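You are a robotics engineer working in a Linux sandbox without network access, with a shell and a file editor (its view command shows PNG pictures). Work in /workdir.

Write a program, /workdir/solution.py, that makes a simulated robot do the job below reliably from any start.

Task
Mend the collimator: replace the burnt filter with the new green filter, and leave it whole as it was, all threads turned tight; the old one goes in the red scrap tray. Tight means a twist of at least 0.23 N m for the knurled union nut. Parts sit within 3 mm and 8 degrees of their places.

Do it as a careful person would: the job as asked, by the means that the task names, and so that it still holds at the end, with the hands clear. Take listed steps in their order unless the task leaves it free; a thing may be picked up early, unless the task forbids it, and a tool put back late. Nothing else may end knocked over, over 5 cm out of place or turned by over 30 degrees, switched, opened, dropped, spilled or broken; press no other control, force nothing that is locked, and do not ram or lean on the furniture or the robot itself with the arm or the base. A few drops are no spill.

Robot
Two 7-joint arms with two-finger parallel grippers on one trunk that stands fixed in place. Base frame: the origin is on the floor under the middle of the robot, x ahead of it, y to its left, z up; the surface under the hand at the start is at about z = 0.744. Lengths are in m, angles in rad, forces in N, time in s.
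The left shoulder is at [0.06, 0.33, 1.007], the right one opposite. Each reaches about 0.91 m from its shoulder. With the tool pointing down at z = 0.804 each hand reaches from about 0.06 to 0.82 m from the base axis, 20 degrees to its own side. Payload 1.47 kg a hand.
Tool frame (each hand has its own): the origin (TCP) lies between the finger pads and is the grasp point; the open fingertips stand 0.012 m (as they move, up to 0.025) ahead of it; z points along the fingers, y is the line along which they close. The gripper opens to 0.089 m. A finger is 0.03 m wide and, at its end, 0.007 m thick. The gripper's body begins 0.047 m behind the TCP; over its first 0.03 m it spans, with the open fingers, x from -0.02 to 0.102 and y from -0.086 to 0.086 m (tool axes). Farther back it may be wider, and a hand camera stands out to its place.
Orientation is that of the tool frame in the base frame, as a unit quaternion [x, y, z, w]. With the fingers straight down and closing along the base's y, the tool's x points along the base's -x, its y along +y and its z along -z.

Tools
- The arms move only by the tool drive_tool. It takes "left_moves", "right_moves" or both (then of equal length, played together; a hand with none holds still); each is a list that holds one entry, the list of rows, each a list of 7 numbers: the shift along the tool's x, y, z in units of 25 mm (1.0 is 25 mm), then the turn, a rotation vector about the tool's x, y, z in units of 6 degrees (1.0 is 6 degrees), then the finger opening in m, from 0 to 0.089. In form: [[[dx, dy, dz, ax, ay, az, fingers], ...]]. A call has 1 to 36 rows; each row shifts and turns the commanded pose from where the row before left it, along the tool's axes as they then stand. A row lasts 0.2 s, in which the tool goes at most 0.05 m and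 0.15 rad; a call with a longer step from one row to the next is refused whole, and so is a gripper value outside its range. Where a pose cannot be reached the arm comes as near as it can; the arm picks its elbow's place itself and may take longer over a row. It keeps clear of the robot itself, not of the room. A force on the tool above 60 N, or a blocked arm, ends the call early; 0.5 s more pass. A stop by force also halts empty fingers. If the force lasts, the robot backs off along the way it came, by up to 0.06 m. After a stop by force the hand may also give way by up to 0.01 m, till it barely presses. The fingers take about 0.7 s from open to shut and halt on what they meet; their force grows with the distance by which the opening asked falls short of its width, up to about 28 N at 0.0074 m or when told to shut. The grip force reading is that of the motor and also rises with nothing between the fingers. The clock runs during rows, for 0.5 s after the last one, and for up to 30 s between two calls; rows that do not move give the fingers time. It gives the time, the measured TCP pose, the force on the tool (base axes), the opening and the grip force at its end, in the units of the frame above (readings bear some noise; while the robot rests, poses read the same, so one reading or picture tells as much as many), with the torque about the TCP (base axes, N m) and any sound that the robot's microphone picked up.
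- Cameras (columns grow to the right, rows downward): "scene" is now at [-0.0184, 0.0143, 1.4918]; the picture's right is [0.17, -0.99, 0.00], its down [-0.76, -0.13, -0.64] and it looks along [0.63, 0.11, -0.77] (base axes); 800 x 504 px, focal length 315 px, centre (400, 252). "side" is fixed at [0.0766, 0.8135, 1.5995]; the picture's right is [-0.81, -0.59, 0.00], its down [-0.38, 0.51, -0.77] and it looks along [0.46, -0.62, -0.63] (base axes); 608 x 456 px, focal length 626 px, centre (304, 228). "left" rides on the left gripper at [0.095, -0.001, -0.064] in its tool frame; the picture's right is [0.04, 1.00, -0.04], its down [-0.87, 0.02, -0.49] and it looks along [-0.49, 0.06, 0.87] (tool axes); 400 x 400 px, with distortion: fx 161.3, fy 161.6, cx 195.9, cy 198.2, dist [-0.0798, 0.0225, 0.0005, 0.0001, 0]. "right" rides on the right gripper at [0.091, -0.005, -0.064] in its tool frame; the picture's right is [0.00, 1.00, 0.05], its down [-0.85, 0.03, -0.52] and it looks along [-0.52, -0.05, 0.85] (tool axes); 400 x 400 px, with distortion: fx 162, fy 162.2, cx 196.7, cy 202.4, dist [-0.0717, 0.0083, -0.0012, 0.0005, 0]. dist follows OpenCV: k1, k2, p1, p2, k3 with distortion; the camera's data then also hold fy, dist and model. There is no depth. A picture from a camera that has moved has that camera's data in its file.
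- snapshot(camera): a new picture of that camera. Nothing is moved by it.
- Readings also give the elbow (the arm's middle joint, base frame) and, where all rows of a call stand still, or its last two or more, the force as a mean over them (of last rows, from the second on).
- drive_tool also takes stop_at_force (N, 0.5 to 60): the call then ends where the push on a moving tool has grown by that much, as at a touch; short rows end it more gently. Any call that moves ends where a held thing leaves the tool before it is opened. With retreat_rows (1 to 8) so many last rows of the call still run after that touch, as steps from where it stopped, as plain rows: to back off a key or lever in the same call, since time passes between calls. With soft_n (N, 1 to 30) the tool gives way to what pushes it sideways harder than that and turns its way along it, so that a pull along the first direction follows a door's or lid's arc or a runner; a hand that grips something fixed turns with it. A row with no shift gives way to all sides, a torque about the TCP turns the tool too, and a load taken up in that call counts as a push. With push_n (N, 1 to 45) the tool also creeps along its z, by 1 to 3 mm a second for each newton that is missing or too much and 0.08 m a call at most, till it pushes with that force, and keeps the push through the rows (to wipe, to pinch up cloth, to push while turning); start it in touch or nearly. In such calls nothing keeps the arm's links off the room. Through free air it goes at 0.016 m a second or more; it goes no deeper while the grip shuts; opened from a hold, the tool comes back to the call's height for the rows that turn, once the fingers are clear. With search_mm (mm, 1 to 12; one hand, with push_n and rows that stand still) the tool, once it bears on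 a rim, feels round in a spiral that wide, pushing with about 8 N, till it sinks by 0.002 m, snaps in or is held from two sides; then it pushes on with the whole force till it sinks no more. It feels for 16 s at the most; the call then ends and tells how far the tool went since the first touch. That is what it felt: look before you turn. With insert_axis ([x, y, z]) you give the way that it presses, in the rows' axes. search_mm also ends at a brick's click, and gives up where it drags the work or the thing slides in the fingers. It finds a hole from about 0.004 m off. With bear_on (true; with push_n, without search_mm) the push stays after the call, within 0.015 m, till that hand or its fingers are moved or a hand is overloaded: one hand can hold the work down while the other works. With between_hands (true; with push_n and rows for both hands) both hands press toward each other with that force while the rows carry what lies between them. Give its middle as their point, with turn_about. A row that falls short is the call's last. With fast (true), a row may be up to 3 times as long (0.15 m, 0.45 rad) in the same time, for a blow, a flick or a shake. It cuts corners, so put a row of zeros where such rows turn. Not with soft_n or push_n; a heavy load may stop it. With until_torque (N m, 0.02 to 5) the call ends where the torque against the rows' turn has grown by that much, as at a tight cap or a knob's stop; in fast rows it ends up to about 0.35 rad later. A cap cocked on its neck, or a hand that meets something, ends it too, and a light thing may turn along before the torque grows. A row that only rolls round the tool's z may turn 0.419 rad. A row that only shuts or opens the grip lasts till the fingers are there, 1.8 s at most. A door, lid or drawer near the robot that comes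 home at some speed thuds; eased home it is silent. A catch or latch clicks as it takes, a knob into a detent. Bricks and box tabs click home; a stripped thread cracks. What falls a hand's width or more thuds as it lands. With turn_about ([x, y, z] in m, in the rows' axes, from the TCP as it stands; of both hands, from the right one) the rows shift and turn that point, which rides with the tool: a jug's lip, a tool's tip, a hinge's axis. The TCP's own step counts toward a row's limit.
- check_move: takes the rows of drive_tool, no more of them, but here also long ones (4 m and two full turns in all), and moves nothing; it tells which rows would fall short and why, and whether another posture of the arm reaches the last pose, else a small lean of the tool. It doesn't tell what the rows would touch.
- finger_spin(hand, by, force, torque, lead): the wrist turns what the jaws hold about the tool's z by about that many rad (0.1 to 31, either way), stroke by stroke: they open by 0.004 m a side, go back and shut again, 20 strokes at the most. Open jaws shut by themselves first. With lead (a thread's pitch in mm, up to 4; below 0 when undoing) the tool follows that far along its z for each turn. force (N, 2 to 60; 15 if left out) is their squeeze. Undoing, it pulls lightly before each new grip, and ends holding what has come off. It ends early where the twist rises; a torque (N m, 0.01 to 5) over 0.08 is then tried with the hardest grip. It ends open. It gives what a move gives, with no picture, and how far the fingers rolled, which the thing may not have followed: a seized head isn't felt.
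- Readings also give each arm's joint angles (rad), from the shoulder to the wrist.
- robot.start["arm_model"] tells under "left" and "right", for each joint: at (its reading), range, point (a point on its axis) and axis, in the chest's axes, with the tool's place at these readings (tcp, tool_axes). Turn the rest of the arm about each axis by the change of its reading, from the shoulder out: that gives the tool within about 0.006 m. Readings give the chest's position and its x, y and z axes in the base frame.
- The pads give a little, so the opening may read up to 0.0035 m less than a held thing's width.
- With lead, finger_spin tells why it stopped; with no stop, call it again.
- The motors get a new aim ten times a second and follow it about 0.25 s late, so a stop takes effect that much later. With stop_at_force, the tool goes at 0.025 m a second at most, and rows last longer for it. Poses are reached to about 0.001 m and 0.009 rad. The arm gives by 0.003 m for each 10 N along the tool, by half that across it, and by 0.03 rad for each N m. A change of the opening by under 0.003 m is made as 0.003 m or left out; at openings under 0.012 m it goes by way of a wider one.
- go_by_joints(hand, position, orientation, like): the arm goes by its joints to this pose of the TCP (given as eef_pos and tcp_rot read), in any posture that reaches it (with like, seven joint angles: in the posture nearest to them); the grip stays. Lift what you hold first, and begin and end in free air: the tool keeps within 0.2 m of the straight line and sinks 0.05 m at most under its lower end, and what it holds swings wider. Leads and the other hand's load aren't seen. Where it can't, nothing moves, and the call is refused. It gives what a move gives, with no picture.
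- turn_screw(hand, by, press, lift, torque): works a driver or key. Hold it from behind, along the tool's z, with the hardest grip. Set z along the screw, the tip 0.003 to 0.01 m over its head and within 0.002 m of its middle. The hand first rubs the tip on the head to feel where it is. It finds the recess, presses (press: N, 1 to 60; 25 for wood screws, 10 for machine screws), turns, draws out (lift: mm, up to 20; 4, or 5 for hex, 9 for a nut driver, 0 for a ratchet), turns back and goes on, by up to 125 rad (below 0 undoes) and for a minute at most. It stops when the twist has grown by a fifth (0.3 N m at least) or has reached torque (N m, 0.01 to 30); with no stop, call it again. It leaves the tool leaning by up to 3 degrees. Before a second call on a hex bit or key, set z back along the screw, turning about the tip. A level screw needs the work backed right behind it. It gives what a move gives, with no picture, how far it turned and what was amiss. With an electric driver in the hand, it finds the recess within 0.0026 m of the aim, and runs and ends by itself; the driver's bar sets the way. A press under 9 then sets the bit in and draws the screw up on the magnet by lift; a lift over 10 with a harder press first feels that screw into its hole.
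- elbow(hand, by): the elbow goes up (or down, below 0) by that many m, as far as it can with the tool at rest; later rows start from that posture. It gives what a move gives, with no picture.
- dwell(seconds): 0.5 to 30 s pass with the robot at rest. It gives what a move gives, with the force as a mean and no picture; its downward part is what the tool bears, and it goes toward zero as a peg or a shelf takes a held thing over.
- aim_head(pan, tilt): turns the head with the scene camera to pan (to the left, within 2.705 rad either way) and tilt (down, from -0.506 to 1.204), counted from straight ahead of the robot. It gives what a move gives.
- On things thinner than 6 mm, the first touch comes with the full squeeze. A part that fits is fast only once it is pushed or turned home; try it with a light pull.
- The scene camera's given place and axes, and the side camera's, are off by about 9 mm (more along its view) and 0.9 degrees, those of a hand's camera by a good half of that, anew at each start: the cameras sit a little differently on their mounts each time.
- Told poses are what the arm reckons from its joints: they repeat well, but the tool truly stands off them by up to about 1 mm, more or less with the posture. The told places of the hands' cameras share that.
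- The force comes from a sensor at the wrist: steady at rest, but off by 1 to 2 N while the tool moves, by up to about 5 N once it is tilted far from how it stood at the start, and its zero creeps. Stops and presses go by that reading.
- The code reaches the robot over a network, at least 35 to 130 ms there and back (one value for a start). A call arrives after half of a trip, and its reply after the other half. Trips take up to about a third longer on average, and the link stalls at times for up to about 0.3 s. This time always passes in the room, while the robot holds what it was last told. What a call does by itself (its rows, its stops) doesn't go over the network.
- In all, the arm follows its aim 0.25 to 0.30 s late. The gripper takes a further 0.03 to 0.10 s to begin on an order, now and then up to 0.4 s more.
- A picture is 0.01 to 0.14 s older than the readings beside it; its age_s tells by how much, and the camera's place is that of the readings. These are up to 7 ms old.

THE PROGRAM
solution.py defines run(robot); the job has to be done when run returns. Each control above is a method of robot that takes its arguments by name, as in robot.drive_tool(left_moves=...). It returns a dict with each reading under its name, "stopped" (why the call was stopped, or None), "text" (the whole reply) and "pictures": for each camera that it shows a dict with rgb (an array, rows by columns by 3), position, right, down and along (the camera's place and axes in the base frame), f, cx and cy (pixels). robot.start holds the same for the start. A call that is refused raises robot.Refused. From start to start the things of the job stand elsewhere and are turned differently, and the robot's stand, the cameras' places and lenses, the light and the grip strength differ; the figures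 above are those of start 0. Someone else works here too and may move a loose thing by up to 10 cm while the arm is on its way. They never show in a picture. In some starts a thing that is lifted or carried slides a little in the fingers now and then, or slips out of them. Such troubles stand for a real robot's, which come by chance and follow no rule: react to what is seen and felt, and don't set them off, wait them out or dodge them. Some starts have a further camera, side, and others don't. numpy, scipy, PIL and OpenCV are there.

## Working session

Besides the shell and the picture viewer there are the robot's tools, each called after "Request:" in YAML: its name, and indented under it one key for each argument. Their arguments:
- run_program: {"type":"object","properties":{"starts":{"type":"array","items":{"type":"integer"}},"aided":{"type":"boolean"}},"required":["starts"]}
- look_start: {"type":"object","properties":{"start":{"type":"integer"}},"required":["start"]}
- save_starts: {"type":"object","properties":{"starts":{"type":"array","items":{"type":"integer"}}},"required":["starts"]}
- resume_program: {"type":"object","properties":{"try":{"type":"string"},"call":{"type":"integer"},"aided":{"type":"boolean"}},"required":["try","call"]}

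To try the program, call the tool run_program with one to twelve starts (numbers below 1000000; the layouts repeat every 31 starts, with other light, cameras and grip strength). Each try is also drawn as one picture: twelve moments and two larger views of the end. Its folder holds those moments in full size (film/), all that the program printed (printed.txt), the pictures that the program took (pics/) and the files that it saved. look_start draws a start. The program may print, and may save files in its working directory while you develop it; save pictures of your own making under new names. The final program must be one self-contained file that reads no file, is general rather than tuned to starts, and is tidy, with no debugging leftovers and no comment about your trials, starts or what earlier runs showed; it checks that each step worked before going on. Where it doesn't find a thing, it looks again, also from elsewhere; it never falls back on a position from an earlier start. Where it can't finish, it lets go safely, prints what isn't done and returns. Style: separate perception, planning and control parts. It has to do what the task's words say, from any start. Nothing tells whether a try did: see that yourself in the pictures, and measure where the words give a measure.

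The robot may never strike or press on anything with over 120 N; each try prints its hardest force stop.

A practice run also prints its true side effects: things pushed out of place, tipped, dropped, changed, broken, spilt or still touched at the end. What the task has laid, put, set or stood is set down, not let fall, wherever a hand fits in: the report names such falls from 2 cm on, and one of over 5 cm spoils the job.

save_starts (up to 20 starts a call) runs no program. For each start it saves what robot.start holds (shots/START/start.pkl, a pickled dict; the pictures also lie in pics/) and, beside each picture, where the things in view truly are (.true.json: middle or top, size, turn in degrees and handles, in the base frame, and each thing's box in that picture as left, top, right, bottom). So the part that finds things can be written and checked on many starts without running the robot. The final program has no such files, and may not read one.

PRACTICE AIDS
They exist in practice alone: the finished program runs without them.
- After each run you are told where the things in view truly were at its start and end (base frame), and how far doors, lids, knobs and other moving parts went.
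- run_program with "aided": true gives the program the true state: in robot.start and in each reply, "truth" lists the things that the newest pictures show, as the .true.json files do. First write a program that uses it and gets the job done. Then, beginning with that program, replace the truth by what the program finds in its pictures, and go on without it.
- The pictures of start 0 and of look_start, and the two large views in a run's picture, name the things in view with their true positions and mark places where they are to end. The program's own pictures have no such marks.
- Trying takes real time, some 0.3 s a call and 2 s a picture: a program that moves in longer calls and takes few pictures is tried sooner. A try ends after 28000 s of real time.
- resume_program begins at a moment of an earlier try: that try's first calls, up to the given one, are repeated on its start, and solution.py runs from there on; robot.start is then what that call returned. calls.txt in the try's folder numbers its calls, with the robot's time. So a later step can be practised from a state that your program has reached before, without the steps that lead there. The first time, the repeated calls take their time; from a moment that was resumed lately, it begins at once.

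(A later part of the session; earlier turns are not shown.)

```bash
cd /workdir && cat src/things.py
```

```text
# ======================================================================================================================
# Perception: the things of the job
# ======================================================================================================================

FINGER = box((-0.01475, 0.01475), (0, 0.00725), (-0.036, 0))
FINGER_RIB = box((-0.007, 0.013), (0.004, 0.012), (-0.045, -0.014))
KNUCKLE = np.vstack([box((-0.018, 0.018), (0.002, 0.019), (-0.033,)), box((-0.018, 0.018), (0.0, 0.04), (-0.06,))])
PALM = box((-0.04, 0.06), (-0.07, 0.07), (-0.065, -0.047))


class Colour(namedtuple("Colour", "tint hue span saturation")):
    def matches(self, rgb):
        hue, saturation, _ = cv2.cvtColor(np.float32(rgb).reshape(1, -1, 3), cv2.COLOR_RGB2HSV)[0].T
        least, most = self.saturation
        fitting = (np.abs((hue - self.hue + 180) % 360 - 180) <= self.span) & (least <= saturation) & (saturation <= most)
        return fitting.reshape(rgb.shape[:-1])


DARK = Colour((-0.33, -0.33, -0.33), 0, 180, (0.0, 0.3))
CREAM = Colour((0.7, 0.4, -0.9), 48, 35, (0.06, 0.4))
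RED = Colour((1.0, -0.8, -0.2), 0, 22, (0.5, 1.0))
GREEN = Colour((-0.9, 1.0, -0.3), 125, 45, (0.16, 1.0))
BLUE = Colour((-0.6, -0.4, 1.0), 222, 30, (0.25, 1.0))
BROWN = Colour((1.0, -0.2, -1.2), 20, 17, (0.22, 0.8))
BRASS = Colour((0.7, 0.4, -1.4), 40, 15, (0.4, 1.0))
STEEL = Colour(None, 0, 180, (0.0, 0.25))
BRIGHT, UNLIKE_RED = (0.33, 0.33, 0.33), (-1.0, 0.8, 0.2)

# Nominal shapes in mm: convex pieces, the width between the jaws, the height at which they pinch, how far the fingertips
# go past it, the lean (rad) from which the part rocks upright, end faces (height, outer and inner radius) and rows of
# holes. The collimator's true scale is measured.
Shape = namedtuple("Shape", "profiles width pinch bite safe_lean faces hole_rows", defaults=((), ()))
RING = Shape([[(9, 0), (9, 3.3)], [(12.65, 3.3), (12.65, 14.9)]], 26, 10, 5, 0.55)
TUBE = Shape([[(9, 0), (9, 3)], [(12.75, 3), (12.75, 10.5)], [(6, 10.5), (6, 45), (2.7, 59.9)]], 12.5, 32, 12, 0.27)
NUT = Shape([[(21.2, 0), (21.7, 1.5), (21.7, 44), (21.25, 45.4)]], 43.6, 39, 11, 0.45,
            [(45.4, 21.25, 7.1), (0, 21.2, 17.8)], [(21.7, 14.7)])
BOSS, BOSS_RIM = lathe((17.5, 18), (15.9, 39)), lathe((15.9, 39))
NUT_RIM, BARREL = lathe((21.25, 76.5)), lathe((6, 80), (6, 104.8), (2.7, 119.7))
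SEAT_HEIGHT, RING_STEP, SPIGOT, NUT_HEIGHT, THREAD_LENGTH = 0.036, 0.0119, 0.003, 0.0311, 0.00525
LEAST_SHARE = 0.45
AXES = [UP, -UP] + [np.cos(lean) * UP + np.sin(lean) * toward(2 * np.pi * k / count)
                    for lean, count in ((0.45, 6), (1.2, 10), (1.65, 18), (2.1, 12), (2.7, 6)) for k in range(count)]


class Part:
    """A round part. Its pose has the origin in the middle of its foot and z along its axis; a lost part has none."""

    def __init__(self, name, shape, colour):
        self.name, self.shape, self.colour = name, shape, colour
        self.pose = self.last_seen = None
        self.resize(1.0)

    def resize(self, scale):
        shape = self.shape
        self.pieces = [lathe(*profile) * scale for profile in shape.profiles]
        self.faces = [(lathe((outer, z)) * scale, lathe((inner, z)) * scale) for z, outer, inner in shape.faces]
        self.hole_rows = [lathe(circle) * scale for circle in shape.hole_rows]
        self.points = np.concatenate(self.pieces)
        self.radius, _, self.height = self.points.max(0)
        self.width, self.pinch, self.bite = np.array([shape.width, shape.pinch, shape.bite]) * scale / 1000

    def lose(self):
        if self.pose:
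            self.last_seen, self.pose = self.middle, None

    @property
    def middle(self):
        return placed(self.height / 2 * UP, self.pose)

    @property
    def upright(self):
        return lean_of(self.pose) < 0.01

    def pinch_point(self, pose):
        return placed((self.pinch if lean_of(pose) < 0.7 else 0.55 * self.height) * UP, pose)

    def centred(self, middle, axis):
        return Pose(middle - self.height / 2 * axis, turn(swing_to(axis)))

    def squeezed(self, held):
        """The pose in the tool that the part takes when the jaws shut on it and square it up."""
        axis = held.R[:, 2] * ([1, 0, 1] if self.gap(held) == self.width else [0, 1, 0])
        return self.centred(placed(self.height / 2 * UP, held) * [1, 0, 1], unit(axis))

    def gap(self, held):
        """How far apart the jaws are that have the part in this pose between them, by its sides or by its ends."""
        return self.height if abs(held.R[1, 2]) > 0.75 else self.width

    def bodies(self, view, pose, tint, cover):
        bodies = [Body(view, self.pieces, pose, tint, cover)]
        for rim, hole in self.faces:
            facing = unit(view.p - placed(rim.mean(0), pose)) @ pose.R[:, 2] * (1 if rim[0, 2] else -1)
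            hidden = cover if facing > 0.2 else [view.hull(self.points, pose)]
            bodies += [Body(view, [rim], pose, None, hidden), Body(view, [hole], pose, DARK.tint, hidden)]
        return bodies

    def shows(self, view, pose, cover):
        """Whether the picture has the part's colour just inside its outline."""
        _, pixels, normals = outline(Body(view, self.pieces[-2:], pose, None, cover))
        if len(pixels) < 12:
            return False
        return self.colour.matches(np.median(view.colours((pixels - 2.5 * normals)[None])[0], 0))

    def marked(self, seen, pose):
        """How much darker the wall is along its row of holes than as far from its other end, in views with their covers."""
        contrasts = []
        for (view, cover), row in product(seen, self.hole_rows):
            holes, plain = placed(row, pose), placed(row * [1, 1, -1] + self.height * UP, pose)
            facing = (holes - holes.mean(0)) @ unit(view.p - holes.mean(0)) > 0.55 * self.radius
            light = np.log(view.colours(view.project([holes, plain])).sum(2) + 30)
            contrasts += list((light[1] - light[0])[facing & ~covered(view.straight(holes), cover, 0)])
        return np.clip(np.nansum(contrasts) / max(24, len(contrasts)), -0.12, 0.12)


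class Slab:
    """A flat rectangular thing on the table. Its pose has the origin in the middle of its underside."""

    def __init__(self, name, colour, sides, height, wall, floor=1.0, height_play=0.0):
        self.name, self.colour, self.sides, self.floor, self.height_play = name, colour, sides, floor, height_play
        self.corners = box((-0.5, 0.5), (-0.5, 0.5), wall)
        self.size, self.pose = np.array([*sides, height]), None

    @property
    def top(self):
        """The level on which things rest."""
        return self.pose.p[2] + self.floor * self.size[2]

    def beyond(self, points):
        """How far points lie outside the edges; below 0 inside."""
        return (np.abs((points[..., :2] - self.pose.p[:2]) @ self.pose.R[:2, :2]) - self.size[:2] / 2).max(-1)

    def body(self, view, pose, size, cover):
        return Body(view, [self.corners], Pose(pose.p, pose.R * size), self.colour.tint, cover)

    def sightings(self, first, views, table):
        """Rectangles of the slab's kind in the first view, fitted in all views: (share, pose, size)."""
        hands = [view.hand() for view in views]
        for middle, sides, yaw, fill, colour in patches(first.plan(table + self.size[2]), self.colour.tint, 0.75):
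            if fill > 0.8 and self.sides[0] < min(sides) and max(sides) < self.sides[1] and self.colour.matches(colour):
                def guess(x):
                    return (Pose(at_level(middle, table) + x[:3], turn((yaw + x[3]) * UP)),
                            np.append(sides + x[4:], self.size[2]))

                x, share = fit(lambda x: [self.body(view, *guess(x), hand) for view, hand in zip(views, hands)],
                               [0.003, 0.003, 0.002 * (len(views) > 1), 0.03, 0.003, 0.003])
                if share > 0.4 and abs(x[2]) < 0.025:
                    yield (share, *guess(x))


def finger_bodies(view):
    return [Body(view, [FINGER], pose, DARK.tint, [view.hull(FINGER_RIB, pose), view.hull(KNUCKLE, pose)])
            for pose in view.fingers()]


def mount_from_fingers(views):
    """How a camera's mount has to change for the fingers to appear where they do."""
    found = []
    for start in box((-0.007, 0, 0.007), (-0.007, 0, 0.007), (0,), (0,), (0,), (0,)):
        x, share = fit(lambda x: [body for view in views for body in finger_bodies(view.remounted(start + x))],
                       [0.005] * 3 + [0.001] * 3, (12, 8, 5, 3, 2, 2))
        found.append((share, start + x))
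    return max(found, key=lambda entry: entry[0])[1]


class Scene:
    """What is known of the table and the things on it."""

    def __init__(self):
        self.table, self.scale = 0.744, 1.0
        self.plate = Slab("service stand", DARK, (0.09, 0.145), 0.018, wall=(0.13, 0.945))
        self.board = Slab("service board", CREAM, (0.11, 0.21), 0.008, wall=(1,), height_play=0.0003)
        self.tray = Slab("scrap tray", RED, (0.085, 0.145), 0.028, wall=(0.15, 1), floor=0.15, height_play=0.002)
        self.slabs = [self.plate, self.board, self.tray]
        self.nut, self.tube = Part("union nut", NUT, STEEL), Part("collimator tube", TUBE, BRASS)
        self.disc, self.old = Part("pinhole disc", RING, BLUE), Part("burnt filter", RING, BROWN)
        self.new = Part("green filter", RING, GREEN)
        self.parts = [self.new, self.old, self.disc, self.tube, self.nut]
        self.stack = [self.old, self.disc, self.tube, self.nut]  # what is on the stand, from the bottom up
        self.sound_layers = len(self.stack)  # how many of these are known to sit right
        self.wanted = None  # the stack as it has to end, once the order of the rings has been seen
        self.nut_rise = 0.0
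        self.bare_table = np.zeros(PLAN.shape[:2], bool)
        self.strangers = np.zeros((0, 2))

    @property
    def loose(self):
        return [part for part in self.parts if part.pose and part not in self.stack]

    def seat(self, part):
        """Where the foot of a part is on the stand, or will be if it goes on next."""
        if part is self.nut:
            return self.plate.pose.p + (self.scale * NUT_HEIGHT + self.nut_rise) * UP
        layer = self.stack.index(part) if part in self.stack else len(self.stack)
        return self.plate.pose.p + self.scale * (SEAT_HEIGHT + layer * RING_STEP) * UP

    def restack(self):
        for part in self.stack:
            part.pose = Pose(self.seat(part), np.eye(3))

    def unstack(self):
        part = self.stack.pop()
        self.sound_layers = min(self.sound_layers, len(self.stack))
        return part

    def level(self, point, margin=0.0):
        """Height of the surface under a point."""
        return max([self.table] + [slab.top for slab in self.slabs if slab.beyond(point) < margin])

    def cover(self, view, behind=None, at=None):
        """Outlines of the hand and the parts, or of only those that may hide a given part."""
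        def in_front(point):
            far = behind.middle if at is None else at
            return np.linalg.norm(point - view.p) < np.linalg.norm(far - view.p) or \
                apart(point, view.p) < apart(far, view.p) - 0.01 and abs(point[2] - far[2]) < 0.015

        return view.hand() + [view.hull(piece, part.pose) for part in self.parts
                              if part.pose and part is not behind and (behind is None or in_front(part.middle))
                              for piece in part.pieces[-1 if part in self.stack and self.nut in self.stack else 0:]]

    def tint(self, part, point):
        """The tint in which a part stands out at a place."""
        return UNLIKE_RED if self.tray.beyond(point) < 0 else part.colour.tint

    def discover(self, slab, views):
        """Looks for a slab that isn't known yet; tells whether it is found. The stand is known by its brass tube."""
        def has_tube(view, pose):
            barrel = pose.p + box(*[np.linspace(-0.008, 0.008, 5)] * 2, (0.09, 0.1, 0.11))
            return BRASS.matches(view.colours(view.project(barrel)[None])).sum() > 3

        for view in reversed(views):
            found = [entry for entry in slab.sightings(view, views, self.table)
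                     if slab is not self.plate or has_tube(view, entry[1])]
            if found:
                _, slab.pose, slab.size = max(found, key=lambda entry: entry[0])
                return True
        return False

    def crown(self, view, stand, cover):
        """Bodies of what is topmost on the stand."""
        if self.nut in self.stack:
            return [Body(view, [NUT_RIM], raised(stand, self.nut_rise), None, cover + [view.hull(BARREL, stand)]),
                    Body(view, [BARREL], stand, BRASS.tint, cover)]
        if self.stack:
            top = self.stack[-1]
            return top.bodies(view, Pose(at_level(stand.p, top.pose.p[2]), np.eye(3)), top.colour.tint, cover)
        return [Body(view, [BOSS_RIM], stand, BRIGHT, cover)]

    def measure(self, views_of_hands):
        """Fits the slabs, the whole collimator and the cameras' mounts together; gives the mounts' changes."""
        self.table, self.scale = self.plate.pose.p[2], self.plate.size[:2].sum() / 0.23
        self.restack()
        covers = [[self.cover(view) for view in views] for views in views_of_hands]

        def layout(x):
            table, scale = self.table + x[0], self.scale + x[1]
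            sizes = [scale * np.array([0.1195, 0.1095, 0.018]) + [x[2], x[2], 0], self.board.size + [*x[3:5], 0]]
            poses = [Pose(at_level(slab.pose.p[:2] + change[:2], table), turn(change[2] * UP) @ slab.pose.R)
                     for slab, change in zip(self.slabs, (x[5:8], x[8:11]))]
            return table, scale, list(zip(self.slabs, poses, sizes))

        def model(x):
            _, scale, slabs = layout(x)
            stand, bodies = Pose(slabs[0][1].p, scale * np.eye(3)), []
            for views, hidden, change in zip(views_of_hands, covers, x[11:].reshape(-1, 6)):
                for view, cover in zip(views, hidden):
                    view = view.remounted(change)
                    bodies += finger_bodies(view) + [slab.body(view, pose, size, cover) for slab, pose, size in slabs]
                    bodies += self.crown(view, stand, [])
            return bodies

        spread = [0.003, 0.02, 0.0003, 0.003, 0.003] + [0.003, 0.003, 0.03] * 2
        x, share = fit(model, spread + ([0.002] * 3 + [0.005] * 3) * len(views_of_hands))
        self.table, self.scale, slabs = layout(x)
        for slab, pose, size in slabs:
            slab.pose, slab.size = pose, size
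        self.tray.pose = Pose(at_level(self.tray.pose.p, self.table), self.tray.pose.R)
        for part in self.parts:
            part.resize(self.scale)
        self.restack()
        return x[11:].reshape(-1, 6), share

    def bare(self, view):
        """Cells in which a view shows the smooth table around the slabs."""
        plan = np.log(cv2.GaussianBlur(view.plan(self.table), (0, 0), 1.3) + 10)
        outside = np.min([slab.beyond(PLAN) for slab in self.slabs], 0)
        around = (outside > 0.02) & (outside < 0.05)
        change = plan - np.nanmedian(plan[around], 0)
        slope = np.linalg.norm(np.gradient(plan.mean(2)), axis=0)
        plain = (np.ptp(change, axis=2) < 0.09) & (np.abs(change.mean(2) + 0.15) < 0.4) & (slope < 0.03)
        _, labels = cv2.connectedComponents(cv2.morphologyEx(np.uint8(plain), cv2.MORPH_OPEN, np.ones((5, 5))))
        return np.isin(labels, 1 + np.flatnonzero(np.bincount(labels[around])[1:] > 0.1 * around.sum()))

    def map_strangers(self, views, spots=()):
        """Notes what isn't bare table near the work, near the spots and before them. Anything may stand there."""
        for view in views:
            self.bare_table |= self.bare(view)
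        outside = np.min([slab.beyond(PLAN) - slab.size[2] / 2 for slab in self.slabs]
                         + [apart(PLAN, part.middle[:2]) - 0.012 - part.radius for part in self.loose]
                         + [np.maximum(apart(PLAN, spot[:2]), 0.04) for spot in spots], 0)
        before = np.logical_or.accumulate(outside[:, ::-1] < 0.04, axis=1)[:, ::-1]
        free = self.bare_table & (before | (outside < 0.075)) | (outside < 0.004)
        free = cv2.morphologyEx(np.uint8(free), cv2.MORPH_CLOSE, np.ones((7, 7)))
        border = [contour[::6, 0] for contour in cv2.findContours(free, cv2.RETR_LIST, cv2.CHAIN_APPROX_NONE)[0]]
        beyond = ((free == 0) & (outside < 0.2))[::20, ::20]
        self.strangers = np.vstack([PLAN[0, 0] + CELL * np.concatenate(border), PLAN[::20, ::20][beyond]])

    def on_table(self, spot):
        """Whether a spot is on a slab or next to where bare table has been seen."""
        return self.level(spot, 0.02) > self.table or self.bare_table[apart(PLAN, spot[:2]) < 0.03].mean() > 0.2

    def track(self, slab, view):
        """Finds a known slab again, where it was or else nearby; tells whether it did."""
        def guesses():
            yield slab.pose
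            for _, pose, size in slab.sightings(view, [view], self.table):
                if np.abs(size - slab.size).max() < 0.008 and apart(pose.p, slab.pose.p) < 0.2:
                    yield pose

        cover = self.cover(view)
        for guess in guesses():
            x, share = fit(lambda x: [slab.body(view, raised(slid(guess, *x[:3]), x[3]), slab.size, cover)],
                           [0.002, 0.002, 0.02, slab.height_play])
            if share > 0.6:
                slab.pose = slid(guess, *x[:3])
                self.restack()
                if slab is self.plate and apart(view.tool.p, slab.pose.p) < 0.06:
                    self.centre_stand(view)
                return True
        return False

    def centre_stand(self, view):
        """Sets the stand's place by what is topmost on it, if enough of that is seen."""
        cover = view.hand() + [view.hull(part.points, part.pose) for part in self.loose]
        stand = Pose(self.plate.pose.p, self.scale * np.eye(3))
        x, share = fit(lambda x: self.crown(view, slid(stand, *x), cover), [0.0007, 0.0007])
        if share > 0.65:
            self.plate.pose = slid(self.plate.pose, *x)
            self.restack()

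    def follow(self, part, views, spread=(0.002, 0.002, 0.0)):
        """Finds a part again within a few mm of where it is thought to be; tells whether it did."""
        tint, seen = self.tint(part, part.middle), [(view, self.cover(view, behind=part)) for view in views]
        x, share = fit(lambda x: [body for view, cover in seen
                                  for body in part.bodies(view, Pose(part.pose.p + x, part.pose.R), tint, cover)], spread)
        pose = Pose(part.pose.p + x, part.pose.R)
        if share < LEAST_SHARE or not any(part.shows(view, pose, cover) for view, cover in seen):
            return False
        part.pose = pose
        return True

    def check_loose(self, view, spare=()):
        """Marks as lost the loose parts that should be in plain view but aren't; tells whether all are there."""
        for part in self.loose:
            whole, seen = (len(outline(Body(view, part.pieces, part.pose, None, cover))[0])
                           for cover in ([], self.cover(view, behind=part)))
            in_view = unit(part.middle - view.p) @ view.R[:, 2] > 0.75 and apart(part.middle, view.p) < 0.16
            if part not in spare and in_view and seen > 0.8 * whole and self.tray.beyond(part.middle) > 0 \
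                    and not self.follow(part, [view]):
                part.lose()
        return all(part.pose for part in self.parts)

    def check_stack(self, views):
        """Sees what is still on the stand and whether it sits right; the rest is marked as lost."""
        while self.stack:
            if not self.wanted and self.tube not in self.stack:
                self.sort_rings(views[0])
            top = self.stack[-1]
            miss = np.linalg.norm(top.pose.p - self.seat(top)) if self.follow(top, views, [0.002] * 3) else np.inf
            self.restack()
            if miss < 0.007:
                self.sound_layers = min(self.sound_layers, len(self.stack) - (miss > 0.0025))
                return
            self.unstack().lose()

    def sort_rings(self, view):
        """Sees which of the two rings on the open stand is the upper one, and so how the stack has to end."""
        lower, upper = self.stack
        if lower.shows(view, upper.pose, view.hand()) and not upper.shows(view, upper.pose, view.hand()):
            self.stack.reverse()
            self.restack()
        self.wanted = [self.new if part is self.old else part for part in self.stack] + [self.tube, self.nut]

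    def spots_like(self, part, views):
        """Places where a view shows a patch of a part's colour and size, the likeliest first."""
        level, longest = self.table + 0.004 + part.radius, np.hypot(2 * part.radius, part.height)
        others, found = [other.middle for other in self.parts if other.pose], []
        for view, tint in product(views, (part.colour.tint, UNLIKE_RED)):
            for middle, sides, _, _, colour in patches(view.plan(level), tint):
                if part.radius < min(sides) and max(sides) < 1.4 * longest and part.colour.matches(colour):
                    middle = at_level(middle, level)
                    if all(apart(middle, known) > 0.018 for known in found + others):
                        found.append(middle)
        return sorted(filter(self.on_table, found), key=lambda middle: apart(middle, part.last_seen))

    def spots_changed(self, part, views, earlier):
        """Places where views differ most from earlier ones (each with the outlines of its parts) from the same poses."""
        level, changes, found = self.table + 0.004 + part.radius, [], []
        for view, (old_view, old_cover) in zip(views, earlier):
            old, new = (np.log(cv2.GaussianBlur(each.plan(level), (0, 0), 0.8) + 10) for each in (old_view, view))
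            new -= cv2.blur(np.nan_to_num(new - old).clip(-0.15, 0.15), (61, 61))
            change = np.maximum(new - cv2.dilate(old, None), cv2.erode(old, None) - new).max(2).clip(0, 0.1)
            pixels = view.straight(np.insert(PLAN, 2, level, 2)).reshape(-1, 2)
            change[covered(pixels, old_cover + self.cover(view), 2).reshape(change.shape)] = 0
            changes.append(cv2.GaussianBlur(np.nan_to_num(change), (0, 0), 0.6 * part.radius / CELL))
        score = np.mean(changes, 0) / (1 + (apart(PLAN, part.last_seen[:2]) / 0.3) ** 2)
        for _ in range(6):
            found.append(at_level(PLAN[np.unravel_index(score.argmax(), score.shape)], level))
            score[apart(PLAN, found[-1][:2]) < 0.045] = 0
        return list(filter(self.on_table, found))

    def float_height(self, part, pose):
        return min(point[2] - self.level(point, -0.002) for point in placed(part.points[::3], pose))

    def inspect(self, part, views, spot):
        """Finds where near a spot and how a part lies, from views all round it; tells whether it is there."""
        tint, seen = self.tint(part, spot), [(view, self.cover(view, behind=part, at=spot)) for view in views]
        shifts = box(*[np.linspace(-0.033, 0.033, 23)] * 2, (0.001, 0.005, 0.009, 0.017))

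        def bodies(pose):
            return [body for view, cover in seen for body in part.bodies(view, pose, tint, cover)]

        def scanned(axis):
            middle = at_level(spot, self.table - placed(part.points, part.centred(0, axis))[:, 2].min())
            shares = scan(bodies(part.centred(middle, axis)), shifts)
            return shares.max(), middle + shifts[shares.argmax()], axis

        def fitted(middle, axis):
            def guess(x):
                return part.centred(middle + x[:3], (turn(swing_to(axis)) @ turn([*x[3:], 0]))[:, 2])

            play = 0.3 * (abs(axis[2]) < 1)
            x, share = fit(lambda x: bodies(guess(x)), [0.004] * 3 + [play] * 2, (6, 5, 4, 3, 2, 2))
            pose, gap = guess(x), self.float_height(part, guess(x))
            if not any(part.shows(view, pose, cover) for view, cover in seen):
                return 0, None
            score = share + (play and part.marked(seen, pose) - 0.06) - 50 * max(0, abs(gap) - 0.002)
            return score, pose if play else raised(pose, -gap)

        guesses = sorted(map(scanned, AXES), key=lambda guess: -guess[0] - 0.1 * (abs(guess[2][2]) == 1))[:7]
        score, pose = max((fitted(middle, way * axis) for _, middle, axis in guesses for way in (1, -1)),
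                          key=lambda entry: entry[0])
        self.last_score = score
        if score > LEAST_SHARE:
            part.pose = pose
        return score > LEAST_SHARE
```

```bash
cd /workdir && cat src/vis.py && cat tools/hook.py tools/tq.py tools/res.sh && ls runs | tail -30
```

```text
# ======================================================================================================================
# Perception: pictures, and fitting outlines to their edges
# ======================================================================================================================

CELL = 0.002
PLAN = np.stack(np.meshgrid(np.arange(0.2, 0.98, CELL), np.arange(-0.56, 0.56, CELL)), -1)
DIRECTIONS = np.linspace(0, 2 * np.pi, 16, endpoint=False)

# Convex pieces at a pose in a view. The tint (weights of R, G, B) is higher inside them than around them; without one,
# any edge counts. The cover holds the outlines of what may hide them.
Body = namedtuple("Body", "view pieces pose tint cover")


class View:
    """One picture of a hand camera. The mount (shift and turn in the camera's axes) corrects its told place."""

    def __init__(self, picture, tool, opening, mount):
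        self.picture, self.tool, self.opening, self.mount = picture, tool, opening, mount
        self.rgb = picture["rgb"] = np.asarray(picture["rgb"], np.float32)
        axes = np.column_stack([picture[key] for key in ("right", "down", "along")])
        self.p = np.array(picture["position"]) + axes @ mount[:3]
        self.R = axes @ turn(mount[3:])
        self.focal = np.array([picture["f"], picture.get("fy", picture["f"])])
        self.centre = np.array([picture["cx"], picture["cy"]])
        self.distortion = np.array(picture.get("dist", np.zeros(5)), float)

    def remounted(self, change):
        return View(self.picture, self.tool, self.opening, self.mount + change)

    def straight(self, points):
        """Pixels as a lens without distortion would give them."""
        local = (np.asarray(points) - self.p) @ self.R
        return local[..., :2] / np.maximum(local[..., 2:], 0.005) * self.focal + self.centre

    def project(self, points):
        x, y = np.moveaxis((self.straight(points) - self.centre) / self.focal, -1, 0)
        k1, k2, p1, p2, k3 = self.distortion
        r2 = np.minimum(x * x + y * y, 4.0)
        radial = 1 + r2 * (k1 + r2 * (k2 + r2 * k3)) + 2 * (p1 * y + p2 * x)
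        return np.stack([x * radial + p2 * r2, y * radial + p1 * r2], -1) * self.focal + self.centre

    def colours(self, pixels):
        """Colours at a grid of pixels, nan outside the picture."""
        return cv2.remap(self.rgb, pixels.clip(-9, 9999).astype(np.float32), None, cv2.INTER_LINEAR,
                         borderValue=(np.nan,) * 3)

    def plan(self, z):
        """The picture laid on the level z, in the cells of PLAN."""
        return self.colours(self.project(np.dstack([PLAN, np.full(PLAN.shape[:2], z)])))

    def hull(self, points, pose):
        return cv2.convexHull(self.straight(placed(points, pose)).astype(np.float32))[:, 0]

    def fingers(self):
        """Poses of the fingertips' inner faces, with y pointing outward."""
        return [chained(self.tool, Pose([0, side * (self.opening / 2 + 0.00015), tip_ahead(self.opening) - 0.0019],
                                        np.diag([1, side, 1]))) for side in (1, -1)]

    def hand(self):
        """Outlines of the gripper."""
        return [self.hull(PALM, self.tool)] + [self.hull(piece, pose) for pose in self.fingers()
                                               for piece in (FINGER, FINGER_RIB, KNUCKLE)]


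def covered(pixels, hulls, margin):
    """Which pixels lie in any of the convex hulls, or within the margin of one."""
    inside = np.zeros(len(pixels), bool)
    for hull in hulls:
        sides = np.roll(hull, -1, 0) - hull
        normals = sides[:, ::-1] * [1, -1] / (np.linalg.norm(sides, axis=1, keepdims=True) + 1e-9)
        inside |= (pixels @ normals.T - (hull * normals).sum(1)).max(1) < margin
    return inside


def outline(body):
    """Visible points of a body's silhouette: their places on the body, their pixels and outward normals."""
    view, found = body.view, []
    hulls = [view.hull(piece, body.pose) for piece in body.pieces]
    for k, piece in enumerate(body.pieces):
        corners = view.straight(placed(piece, body.pose))
        order = cv2.convexHull(corners.astype(np.float32), returnPoints=False)[:, 0]
        order = np.append(order, order[0])
        sides = np.diff(corners[order], axis=0)
        lengths = np.linalg.norm(sides, axis=1) + 1e-9
        ends = np.append(0, np.cumsum(lengths))
        marks = np.linspace(0, ends[-1], int(np.clip(ends[-1] / 1.5, 12, 160)), endpoint=False)
        points = np.column_stack([np.interp(marks, ends, column) for column in piece[order].T])
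        normals = (sides[:, ::-1] * [1, -1] / lengths[:, None])[np.searchsorted(ends, marks, "right") - 1]
        pixels, straight = view.project(placed(points, body.pose)), view.straight(placed(points, body.pose))
        seen = ~covered(straight, hulls[:k] + hulls[k + 1:], 0.3) & ~covered(straight, body.cover, 2.0)
        seen &= ((pixels > 4) & (pixels < np.array(view.rgb.shape[1::-1]) - 5)).all(1)
        found.append((points[seen], pixels[seen], normals[seen]))
    return [np.concatenate(column) for column in zip(*found)]


def match_edges(body, reach):
    """For each outline point, the steepest edge within so many pixels along its normal, and how much it counts."""
    points, pixels, normals = outline(body)
    if not len(points):
        return points, pixels, normals, np.zeros(0)
    steps = np.arange(-reach - 1.0, reach + 1.01, 0.5)
    colours = body.view.colours(pixels[:, None] + steps[:, None] * normals[:, None])
    change = np.nan_to_num(2 * gaussian_filter1d(colours, 1.6, axis=1, order=1, mode="nearest"))
    fall = np.linalg.norm(change, axis=2) if body.tint is None else -change @ body.tint
    rows = np.arange(len(points))
    peak = 2 + np.argmax((fall * np.exp(-0.5 * (steps / reach) ** 2))[:, 2:-2], 1)
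    peak += np.argmax([fall[rows, peak + k] for k in (-1, 0, 1)], 0) - 1
    before, top, after = (fall[rows, peak + k] for k in (-1, 0, 1))
    offset = steps[peak] + 0.25 * np.clip((after - before) / np.maximum(2 * top - before - after, 1e-6), -1, 1)
    typical = np.clip(np.percentile(top, 70), 10 if body.tint is None else 5, 15)
    weight = np.clip(2.5 * top / typical - 0.4, 0, 1) * (top >= np.maximum(before, after))
    return points, pixels + offset[:, None] * normals, normals, weight


def fit(model, spread, reaches=(6, 4, 2.5, 2, 2)):
    """Fits the bodies of model(x) to the edges in their pictures, from x = 0 with the given spread.

    Gives x and the share of the outlines that lies on edges.
    """
    spread = np.asarray(spread, float)
    x = np.zeros(len(spread))

    def misses(x):
        return np.concatenate([((body.view.project(placed(points, body.pose)) - pixels) * normals).sum(1)
                               for body, (points, pixels, normals, _) in zip(model(x * spread), edges)])

    for reach in reaches:
        edges = [match_edges(body, reach) for body in model(x * spread)]
        counts = np.concatenate([edge[3] for edge in edges])
        miss = misses(x)
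        slope = np.column_stack([(misses(x + 0.01 * d) - miss) / 0.01 for d in np.eye(len(x))])
        step = np.zeros(len(x))
        for width in np.geomspace(reach, reach / 3, 4):
            weight = counts / (1 + ((miss + slope @ step) / width) ** 2) ** 2
            step = -np.linalg.solve(slope.T * weight @ slope + np.eye(len(x)), slope.T * weight @ miss + x)
        x = x + step
    return x * spread, (counts / (1 + misses(x) ** 4)).sum() / max(len(counts), 24)


@lru_cache(16)
def edge_maps(view, tint):
    """For each of the directions, how clearly each pixel is at an edge with that outward normal, from 0 to 1."""
    down, right = np.gradient(cv2.GaussianBlur(view.rgb, (0, 0), 1.2), axis=(0, 1))
    maps = []
    for x, y, _ in map(toward, DIRECTIONS):
        across, along = x * right + y * down, y * right - x * down
        fall = np.linalg.norm(across, axis=2) - np.linalg.norm(along, axis=2) if tint is None \
            else -across @ tint - np.abs(along @ tint)
        maps.append(cv2.blur(cv2.dilate(np.float32(fall / 3 - 0.2).clip(0, 1), None), (3, 3)))
    return np.pad(maps, ((0, 0), (0, 1), (0, 1)))


def scan(bodies, shifts):
    """The share of the bodies' outlines that lies near edges, for each of many shifts."""
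    hits = []
    for body in bodies:
        points, _, normals = (column[::3] for column in outline(body))
        maps = edge_maps(body.view, body.tint)
        pixels = body.view.project(placed(points, body.pose) + shifts[:, None]).round().astype(int)
        columns, rows = np.moveaxis(pixels.clip(-1, body.view.rgb.shape[1::-1]), -1, 0)
        hits.append(maps[np.round(bearing(normals.T) / DIRECTIONS[1]).astype(int), rows, columns])
    return np.hstack(hits).sum(1) / max(8, sum(hit.shape[1] for hit in hits))


def patches(plan, tint, sharpening=0.0):
    """Patches of a plan that stand out in a tint, at many thresholds: (middle, sides, yaw, fill, colour).

    The longer side comes first, and the yaw is its direction. Sharpening parts patches that a shadow joins.
    """
    level = cv2.GaussianBlur(plan @ tint / (plan.sum(2) + 60), (0, 0), 0.8)
    level = np.nan_to_num(level - np.nanmedian(level)).clip(0)
    level -= sharpening * cv2.GaussianBlur(level, (0, 0), 6)
    for cut in np.geomspace(0.02, 0.9, 28) * level.max():
        mask = np.uint8(level > cut)
        for contour in cv2.findContours(mask, cv2.RETR_LIST, cv2.CHAIN_APPROX_NONE)[0]:
            middle, sides, angle = cv2.minAreaRect(contour)
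            if 0.008 < min(sides) * CELL and max(sides) * CELL < 0.24:
                left, top, width, height = cv2.boundingRect(contour)
                crop = np.s_[top:top + height, left:left + width]
                inside = cv2.fillPoly(np.zeros_like(mask[crop]), [contour - (left, top)], 1) & mask[crop]
                yield (PLAN[0, 0] + np.array(middle) * CELL, (np.sort(sides)[::-1] + 1) * CELL,
                       np.radians(angle + 90 * (sides[0] < sides[1])),
                       cv2.contourArea(cv2.convexHull(contour)) / np.prod(sides), plan[crop][inside > 0].mean(0))


# ---- dev hook
import pickle, time, traceback, sys
np.set_printoptions(precision=1, suppress=True, linewidth=220)
_LOG = open('log.txt', 'w'); _S = dict(n=0, pic=0, job=None, T={}, t0=time.time(), shares=[])
def _log(*a): print(*a, file=_LOG, flush=True)
def _who():
    return '<'.join(f.name for f in traceback.extract_stack()[::-1] if f.name[0] not in '_<' and f.name not in ('step', 'mend', 'run', 'deliver', 'pick', 'main'))[:44]
_drive0, _look0, _fit0, _run0, _init0 = Arm.drive, Arm.look, fit, run, Job.__init__
def _drive(self, poses, **o):
    r = _drive0(self, poses, **o); _S['n'] += (len(poses) + 35) // 36; m = self.pose; e = m.p - poses[-1].p
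    _log('D%d t%.0f %s %s n%d' % (_S['n'], self.reply['clock'], self.side[0], _who(), len(poses)), 'p', m.p * 1e3, 'e', e * 1e3, 'er', np.round(rotvec_of(m.R @ poses[-1].R.T) * 1e3), 'roll %.2f tilt %.2f' % (self.roll, np.arcsin(m.R[2, 0])),
         'F', self.reading('wrist_force'), 'Tz %.2f' % self.reading('wrist_torque')[2], 'w %.1f' % (self.reading('grip_width') * 1e3), 'q', self.reading('joint angles'), (r or '')[:70], '|'.join(x for x in self.reply['text'].split('head pan, tilt')[-1].split('\n')[1:] if (r or '###')[:20] not in x and 'mean' not in x)[:110])
    return r
def _look(self):
    r = self.robot.snapshot(camera=self.side); pic = dict(r['pictures'][self.side]); _S['n'] += 1; _S['pic'] += 1
    T = {t['name']: t for t in r.get('truth') or [] if 'centre' in t}; _S['T'].update(T); sc = _S['job'].scene
    pickle.dump(dict(pic, rgb=cv2.imencode('.png', np.asarray(pic['rgb'], np.uint8))[1], tcp=self.pose.p, R=self.pose.R, w=float(self.reading('grip_width')), mount=self.mount, truth=T, who=_who(), side=self.side,
        state=dict(rise=sc.nut_rise, table=sc.table, scale=sc.scale, stack=[p.name for p in sc.stack], load=self.load and self.load.name, strangers=sc.strangers, things={t.name: (t.pose and tuple(t.pose), getattr(t, 'size', None)) for t in sc.parts + sc.slabs})), open('v%03d.pkl' % _S['pic'], 'wb'))
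    _log('V%d call%d %s' % (_S['pic'], _S['n'], _who()))
    return View(pic, self.pose, float(self.reading('grip_width')), self.mount)
def fit(*a, **k):
    r = _fit0(*a, **k); _S['shares'].append(r[1]); return r
def _err(t):
    T = [v for k, v in _S['T'].items() if t.name in k]
    if not T or not t.pose: return ''
    T = T[0]
    if isinstance(t, Slab): return 'err %s yaw %s' % ((t.pose.p - [*T['centre'][:2], T['foot_top_z'][0]]) * 1e3, T['yaw'])
    return 'err %s lean %.0f/%s' % ((t.middle - T['centre']) * 1e3, np.degrees(lean_of(t.pose)), T.get('tilt'))
def _see(name):
    f = getattr(Scene, name)
    def _w(self, t, *a, **k):
        _S['shares'] = []; p0 = t.pose and t.pose.p; r = f(self, t, *a, **k)
        _log('  S', name, t.name, r, 'share %.2f' % (self.last_score if name == 'inspect' else max(_S['shares'] + [0])), 'moved', None if p0 is None or not t.pose else (t.pose.p - p0) * 1e3, _err(t)); return r
    setattr(Scene, name, _w)
for _n in ('discover', 'track', 'follow', 'inspect'): _see(_n)
def _trace(cls, name):
    f = getattr(cls, name)
    def _w(self, *a, **k):
        if name != 'over_seat': _log('> %s %s' % (name, ' / '.join(x.name for x in a if hasattr(x, 'name'))))
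        try: r = f(self, *a, **k)
        except Exception as e: _log('! %s: %r' % (name, e)); raise
        if isinstance(r, (float, np.floating)): _log('< %s %.2f' % (name, r * 1e3))
        if name == 'calibrate': _log('< survey scale %.3f' % self.scene.scale, [a.mount * 1e3 for a in self.arms], [_err(s) for s in self.scene.slabs])
        return r
    setattr(cls, name, _w)
for _c, _ns in ((Job, 'survey calibrate pick deliver search back_off take_stock over_seat'), (Turner, 'do_up undo')):
    for _n in _ns.split(): _trace(_c, _n)
_af0 = Arm.go_afresh
def _af(self, pose): _af0(self, pose); _S['n'] += 1; _log('J%d' % _S['n'], self.side, self.reading('joint angles'), self.reply['stopped'])
Arm.go_afresh = _af
def _init(self, robot): _init0(self, robot); _S['job'] = self
Arm.drive, Arm.look, Job.__init__ = _drive, _look, _init
def run(robot):
    try: _run0(robot)
    except Exception: _log(traceback.format_exc()); print(traceback.format_exc()[-400:])
    _log('END real %.0f' % (time.time() - _S['t0']))
import sys,re,glob
for r in sys.argv[1:]:
  for f in sorted(glob.glob(f'/workdir/runs/{r}/log.txt')):
    on=0; out=[]
    for l in open(f):
        if l.startswith('> do_up'): on+=1
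        if on==1 and 'tighten' in l and 'turn_by' in l:
            F=list(map(float,re.search(r' F \[(.*?)\]',l)[1].split())); out.append('%s(%.0f,%.0f,%.0f)'%(re.search(r'Tz -?0?(\S+)',l)[1],*F))
    print(f.split('/')[3],len(out),' '.join(out[:33][::-max(1,len(out[:33])//6)][::-1]).replace('-0','0'))
#!/bin/bash
# res.sh RUNPREFIX : one line of steps per try
for r in /workdir/runs/$1*; do echo "$(basename $r): $(grep "STAGED\|^! \|^> pick\|^> search\|inspect\|^END\|Traceback" $r/log.txt | sed -E 's/service //g; s/collimator //g; s/union //g; s/pinhole //g; s/ filter//g; s/scrap //g; s/^> pick (\w+) \/ (.).*/\1>\2/; s/^> search (\w+)/?\1/; s/STAGED drop (\w+).*/DROP/; s/^! .*staged.*//; s/^! \w+: \w+\(.the (.{1,34}).*/!(\1)/; s/.*inspect \w+ False share 0(...).*/x\1/; s/.*inspect.*True share [01](...).*lean (.*)/[\1 \2]/; s/.*inspect.*True share [01](...).*/[\1]/; s/END real //' | paste -sd' ' | tr -s ' ' | cut -c1-${2:-600})"; done
012_start12
012_start2
012_start3
012_start4
012_start5
012_start6
012_start7
012_start8
012_start9
013_start13
013_start14
013_start15
013_start16
013_start17
013_start18
013_start19
013_start20
014_start7
015_start1
015_start16
015_start21
015_start22
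015_start23
015_start24
015_start25
015_start26
015_start27
015_start28
015_start29
015_start30
```

```bash
cd /workdir && python3 tools/tq.py '015_*' '013_*' '012_*' | cut -c1-200; for s in 26 27 29; do echo == $s; grep -n "track service stand\|^> do_up\|^> undo" runs/015_start$s/log.txt | sed -E 's/.*(err.*)/\1/' | uniq | awk '{print}' | sed -E 's/err \[.*\] yaw //' | uniq | paste -sd' '; done
```

```text
015_start1 7 .14(0,0,0) .16(-2,0,0) .15(0,-1,0) .17(-2,0,0) .16(-2,1,0) .36(-2,1,0) .59(0,2,0)
015_start16 7 .21(0,-1,0) .23(-1,-1,0) .24(0,-1,0) .25(0,0,0) .28(0,0,0) .26(0,0,0) .45(0,0,0)
015_start21 11 .13(0,0,0) .14(0,0,0) .18(0,0,0) .19(0,-1,0) .21(0,0,0) .23(0,0,0) .24(1,-1,0) .25(0,0,0) .27(0,-1,0) .27(0,-1,0) .42(0,0,0)
015_start22 10 .17(0,0,0) .17(0,0,0) .19(0,0,0) .22(0,0,0) .22(0,1,0) .22(0,0,0) .23(0,0,0) .28(0,0,0) .36(0,0,0) .45(0,0,0)
015_start23 9 .17(0,0,0) .19(0,1,0) .21(0,1,0) .23(0,0,0) .24(0,0,0) .25(0,1,0) .25(0,0,0) .34(-1,0,0) .51(2,2,0)
015_start24 7 .14(0,0,0) .15(0,0,0) .14(0,0,0) .13(0,-1,0) .25(0,-1,0) .26(0,0,0) .44(-2,0,0)
015_start25 9 .16(0,0,0) .18(0,0,0) .21(0,0,0) .23(0,0,0) .27(0,0,0) .26(0,0,0) .27(0,-1,0) .27(1,0,0) .71(0,0,0)
015_start26 210 .19(0,0,-1) .19(0,1,0) .17(2,0,0) .17(1,0,0) .18(0,0,0) .20(0,0,-1) .17(0,0,0)
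015_start27 33 .18(-1,-1,1) .26(-2,0,0) .27(0,-1,-2) .29(0,0,-1) .33(-1,0,0) .30(-1,0,1) .39(0,-1,1)
015_start28 7 .17(0,0,0) .19(0,0,-1) .20(0,0,0) .23(0,0,0) .21(0,0,0) .22(0,0,0) .52(0,0,0)
015_start29 240 .20(0,0,0) .30(0,-1,0) .30(0,0,0) .31(0,-1,0) .28(0,0,0) .30(0,0,0) .30(0,0,0)
015_start30 13 .17(0,0,0) .20(0,0,-1) .17(0,0,0) .13(0,0,0) .22(0,0,-1) .34(0,-1,-1) .42(0,0,0)
013_start13 0 
013_start14 0 
013_start15 0 
013_start16 0 
013_start17 0 
013_start18 0 
013_start19 0 
013_start20 0 
012_start0 0 
012_start10 10 .18(1,0,0) .21(1,0,-1) .24(1,1,-1) .25(1,0,0) .27(1,0,0) .30(1,0,0) .32(1,0,0) .33(0,1,0) .33(0,1,0) .52(1,0,0)
012_start11 6 .14(0,0,0) .15(0,0,0) .18(0,0,0) .17(-2,1,0) .16(0,0,0) .77(-1,0,0)
012_start12 5 .24(1,-1,0) .25(1,0,0) .23(1,-1,0) .25(1,0,0) .51(2,-1,0)
012_start2 0 
012_start3 0 
012_start4 0 
012_start5 0 
012_start6 10 .18(-1,0,-1) .20(-1,0,-1) .21(-1,0,0) .23(-1,0,0) .25(-1,0,0) .24(-1,1,0) .27(-1,0,0) .27(-1,0,0) .27(-1,0,0) .54(-1,-1,-1)
012_start7 11 .15(0,0,0) .16(0,0,0) .17(0,0,0) .18(0,0,0) .23(0,0,0) .23(0,1,0) .25(0,1,0) .24(1,0,0) .27(0,0,0) .25(1,0,0) .61(0,1,0)
012_start8 14 .16(0,0,0) .22(0,0,0) .25(0,0,0) .30(0,0,0) .33(0,0,0) .34(0,0,0) .44(0,0,0)
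012_start9 0 
== 26
-114.0 59:> undo  67.0 442:> do_up  86.0 736:> undo  -162.0 801:> do_up  50.0 1118:> undo  159.0 1248:> do_up  -153.0 1478:> undo 
== 27
-65.0 59:> undo  -65.0 456:> do_up 
== 29
-99.0 58:> undo  -93.0 125:> undo  -93.0 380:> do_up  -162.0 700:> undo  -147.0 791:> do_up  177.0 1054:> undo  -105.0 1136:> do_up  41.0 1395:> undo  -33.0 1487:> do_up  103.0 1748:> undo  15.0 1830:> do_up  49.0
```

```bash
cd /workdir && awk '/^> undo/{f=1} f{print; n++} n>34{exit}' runs/015_start26/log.txt | sed -E 's/ q \[[^]]*\]//; s/ e \[[^]]*\] er \[[^]]*\]//' | cut -c1-210
```

```text
> undo 
D44 t79 l regrip<undo<unscrew n4 p [627.9  41.7 816. ] roll -2.46 tilt -0.00 F [ 0.1 -0.1  0.2] Tz 0.00 w 62.2  
D45 t80 l jaws<grip<regrip<undo<unscrew n1 p [627.7  41.4 815.5] roll -2.46 tilt 0.00 F [-0.1  0.   0.2] Tz 0.00 w 43.7  
D46 t84 l turn_by<stroke<undo<unscrew n11 p [627.8  41.3 815.5] roll -1.28 tilt 0.00 F [-0.7 -1.5  0.3] Tz -0.07 w 43.7  
D47 t87 l turn_by<stroke<undo<unscrew n11 p [627.9  41.3 815.5] roll -0.10 tilt 0.00 F [ 0.2 -0.7 -0.2] Tz -0.15 w 43.7  
D48 t90 l turn_by<stroke<undo<unscrew n11 p [628.1  41.1 815.8] roll 1.10 tilt -0.00 F [-1.  -0.3  0.1] Tz 0.00 w 43.7  
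D49 t92 l turn_by<stroke<undo<unscrew n11 p [627.9  41.  816. ] roll 2.30 tilt -0.00 F [-0.5  0.3  0.1] Tz -0.03 w 43.7  
D50 t94 l feel<lifts_off<undo<unscrew n6 p [627.7  41.1 816. ] roll 2.30 tilt -0.00 F [-1.   0.1  0.4] Tz 0.00 w 43.7 stopped in row 4 (left hand): the force on the tool changed by as much 
D51 t96 l jaws<release<regrip<undo<unscrew n1 p [628.5  41.2 814.7] roll 2.30 tilt -0.00 F [-0.1  0.1  0.2] Tz 0.01 w 58.1  
D52 t99 l regrip<undo<unscrew n14 p [627.9  40.6 816.8] roll -2.46 tilt -0.00 F [-0.2 -0.5 -0.1] Tz -0.01 w 58.1  
D53 t101 l jaws<grip<regrip<undo<unscrew n1 p [628.2  40.9 816.7] roll -2.46 tilt -0.00 F [-0.1 -0.1  0.2] Tz -0.02 w 43.3  
D54 t104 l turn_by<stroke<undo<unscrew n11 p [628.1  41.  817. ] roll -1.27 tilt 0.00 F [-0.3 -0.3  0. ] Tz 0.00 w 43.3  
D55 t107 l turn_by<stroke<undo<unscrew n11 p [627.8  40.9 817.2] roll -0.08 tilt 0.00 F [-0.1  0.1 -0.1] Tz -0.03 w 43.3  
D56 t109 l turn_by<stroke<undo<unscrew n11 p [627.9  40.7 817.3] roll 1.10 tilt 0.00 F [ 0.  -0.4  0. ] Tz 0.01 w 43.3  
D57 t112 l turn_by<stroke<undo<unscrew n11 p [628.   40.6 817.6] roll 2.31 tilt 0.00 F [-1.5  0.   1.9] Tz -0.03 w 43.3  
D58 t114 l feel<lifts_off<undo<unscrew n6 p [627.7  40.7 817.6] roll 2.31 tilt 0.00 F [-1.1  0.2 -0.9] Tz 0.00 w 43.3 stopped in row 5 (left hand): the force on the tool changed by as much 
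D59 t115 l jaws<release<regrip<undo<unscrew n1 p [627.8  40.7 817.8] roll 2.31 tilt 0.00 F [-0.4 -0.1  0.2] Tz -0.01 w 57.7  
D60 t118 l regrip<undo<unscrew n13 p [627.7  40.5 818. ] roll -2.46 tilt -0.00 F [-0.5 -0.1  0.2] Tz 0.00 w 57.7  
D61 t120 l jaws<grip<regrip<undo<unscrew n1 p [628.5  41.2 818.5] roll -2.46 tilt -0.00 F [ 2.3 -0.3  0.1] Tz 0.01 w 43.7  
D62 t122 l turn_by<stroke<undo<unscrew n11 p [627.8  42.1 818.8] roll -1.26 tilt 0.00 F [-0.3 -0.1  0.1] Tz -0.03 w 43.7  
D63 t125 l turn_by<stroke<undo<unscrew n11 p [626.8  41.9 819. ] roll -0.08 tilt 0.00 F [-1.  -1.4  0.1] Tz 0.03 w 43.7  
D64 t128 l turn_by<stroke<undo<unscrew n11 p [627.2  40.9 819.4] roll 1.12 tilt 0.00 F [-0.1 -0.8  0.3] Tz 0.00 w 43.7  
D65 t131 l turn_by<stroke<undo<unscrew n11 p [628.7  41.1 819.5] roll 2.31 tilt -0.00 F [ 2.1 -0.8  0.1] Tz 0.01 w 43.7  
D66 t132 l feel<lifts_off<undo<unscrew n6 p [627.8  41.4 819.7] roll 2.31 tilt -0.00 F [-1.5  0.5  0. ] Tz 0.01 w 43.7 stopped in row 5 (left hand): the force on the tool changed by as much 
D67 t134 l jaws<release<regrip<undo<unscrew n1 p [628.7  41.2 819.7] roll 2.31 tilt 0.00 F [-0.1 -0.3  0.1] Tz 0.01 w 58.1  
D68 t137 l regrip<undo<unscrew n13 p [628.1  41.6 819.8] roll -2.45 tilt -0.00 F [ 0.2 -0.3  0.3] Tz 0.01 w 58.1  
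D69 t138 l jaws<grip<regrip<undo<unscrew n1 p [628.1  42.2 819.7] roll -2.45 tilt -0.00 F [-0.3  2.2  0.1] Tz 0.00 w 43.3  
D70 t141 l turn_by<stroke<undo<unscrew n11 p [627.7  42.7 820. ] roll -1.25 tilt 0.00 F [ 0.2 -0.1  0.2] Tz 0.00 w 43.3  
D71 t144 l turn_by<stroke<undo<unscrew n11 p [626.6  42.5 820.4] roll -0.07 tilt -0.00 F [-0.1 -0.7  0.3] Tz 0.02 w 43.3  
D72 t147 l turn_by<stroke<undo<unscrew n11 p [626.8  41.6 820.6] roll 1.12 tilt 0.00 F [-0.5  0.1  0.1] Tz 0.00 w 42.9  
D73 t150 l turn_by<stroke<undo<unscrew n11 p [627.3  41.1 821.1] roll 2.32 tilt 0.00 F [-0.4 -0.3  0.6] Tz 0.00 w 42.9  
D74 t151 l feel<lifts_off<undo<unscrew n6 p [627.4  41.7 827.4] roll 2.32 tilt 0.00 F [-0.2  0.  -0.9] Tz 0.00 w 42.9  
V16 call75 lift<unscrew
  S follow union nut True share 0.66 moved [ 0.3 -0.4  0. ] err [ 0.2 -1.2  0.1] lean 0/1
D76 t156 l feel<lift<unscrew n18 p [627.2  41.6 916.2] roll 2.37 tilt 0.00 F [ 0.1 -0.2 -1. ] Tz 0.01 w 42.9  
```

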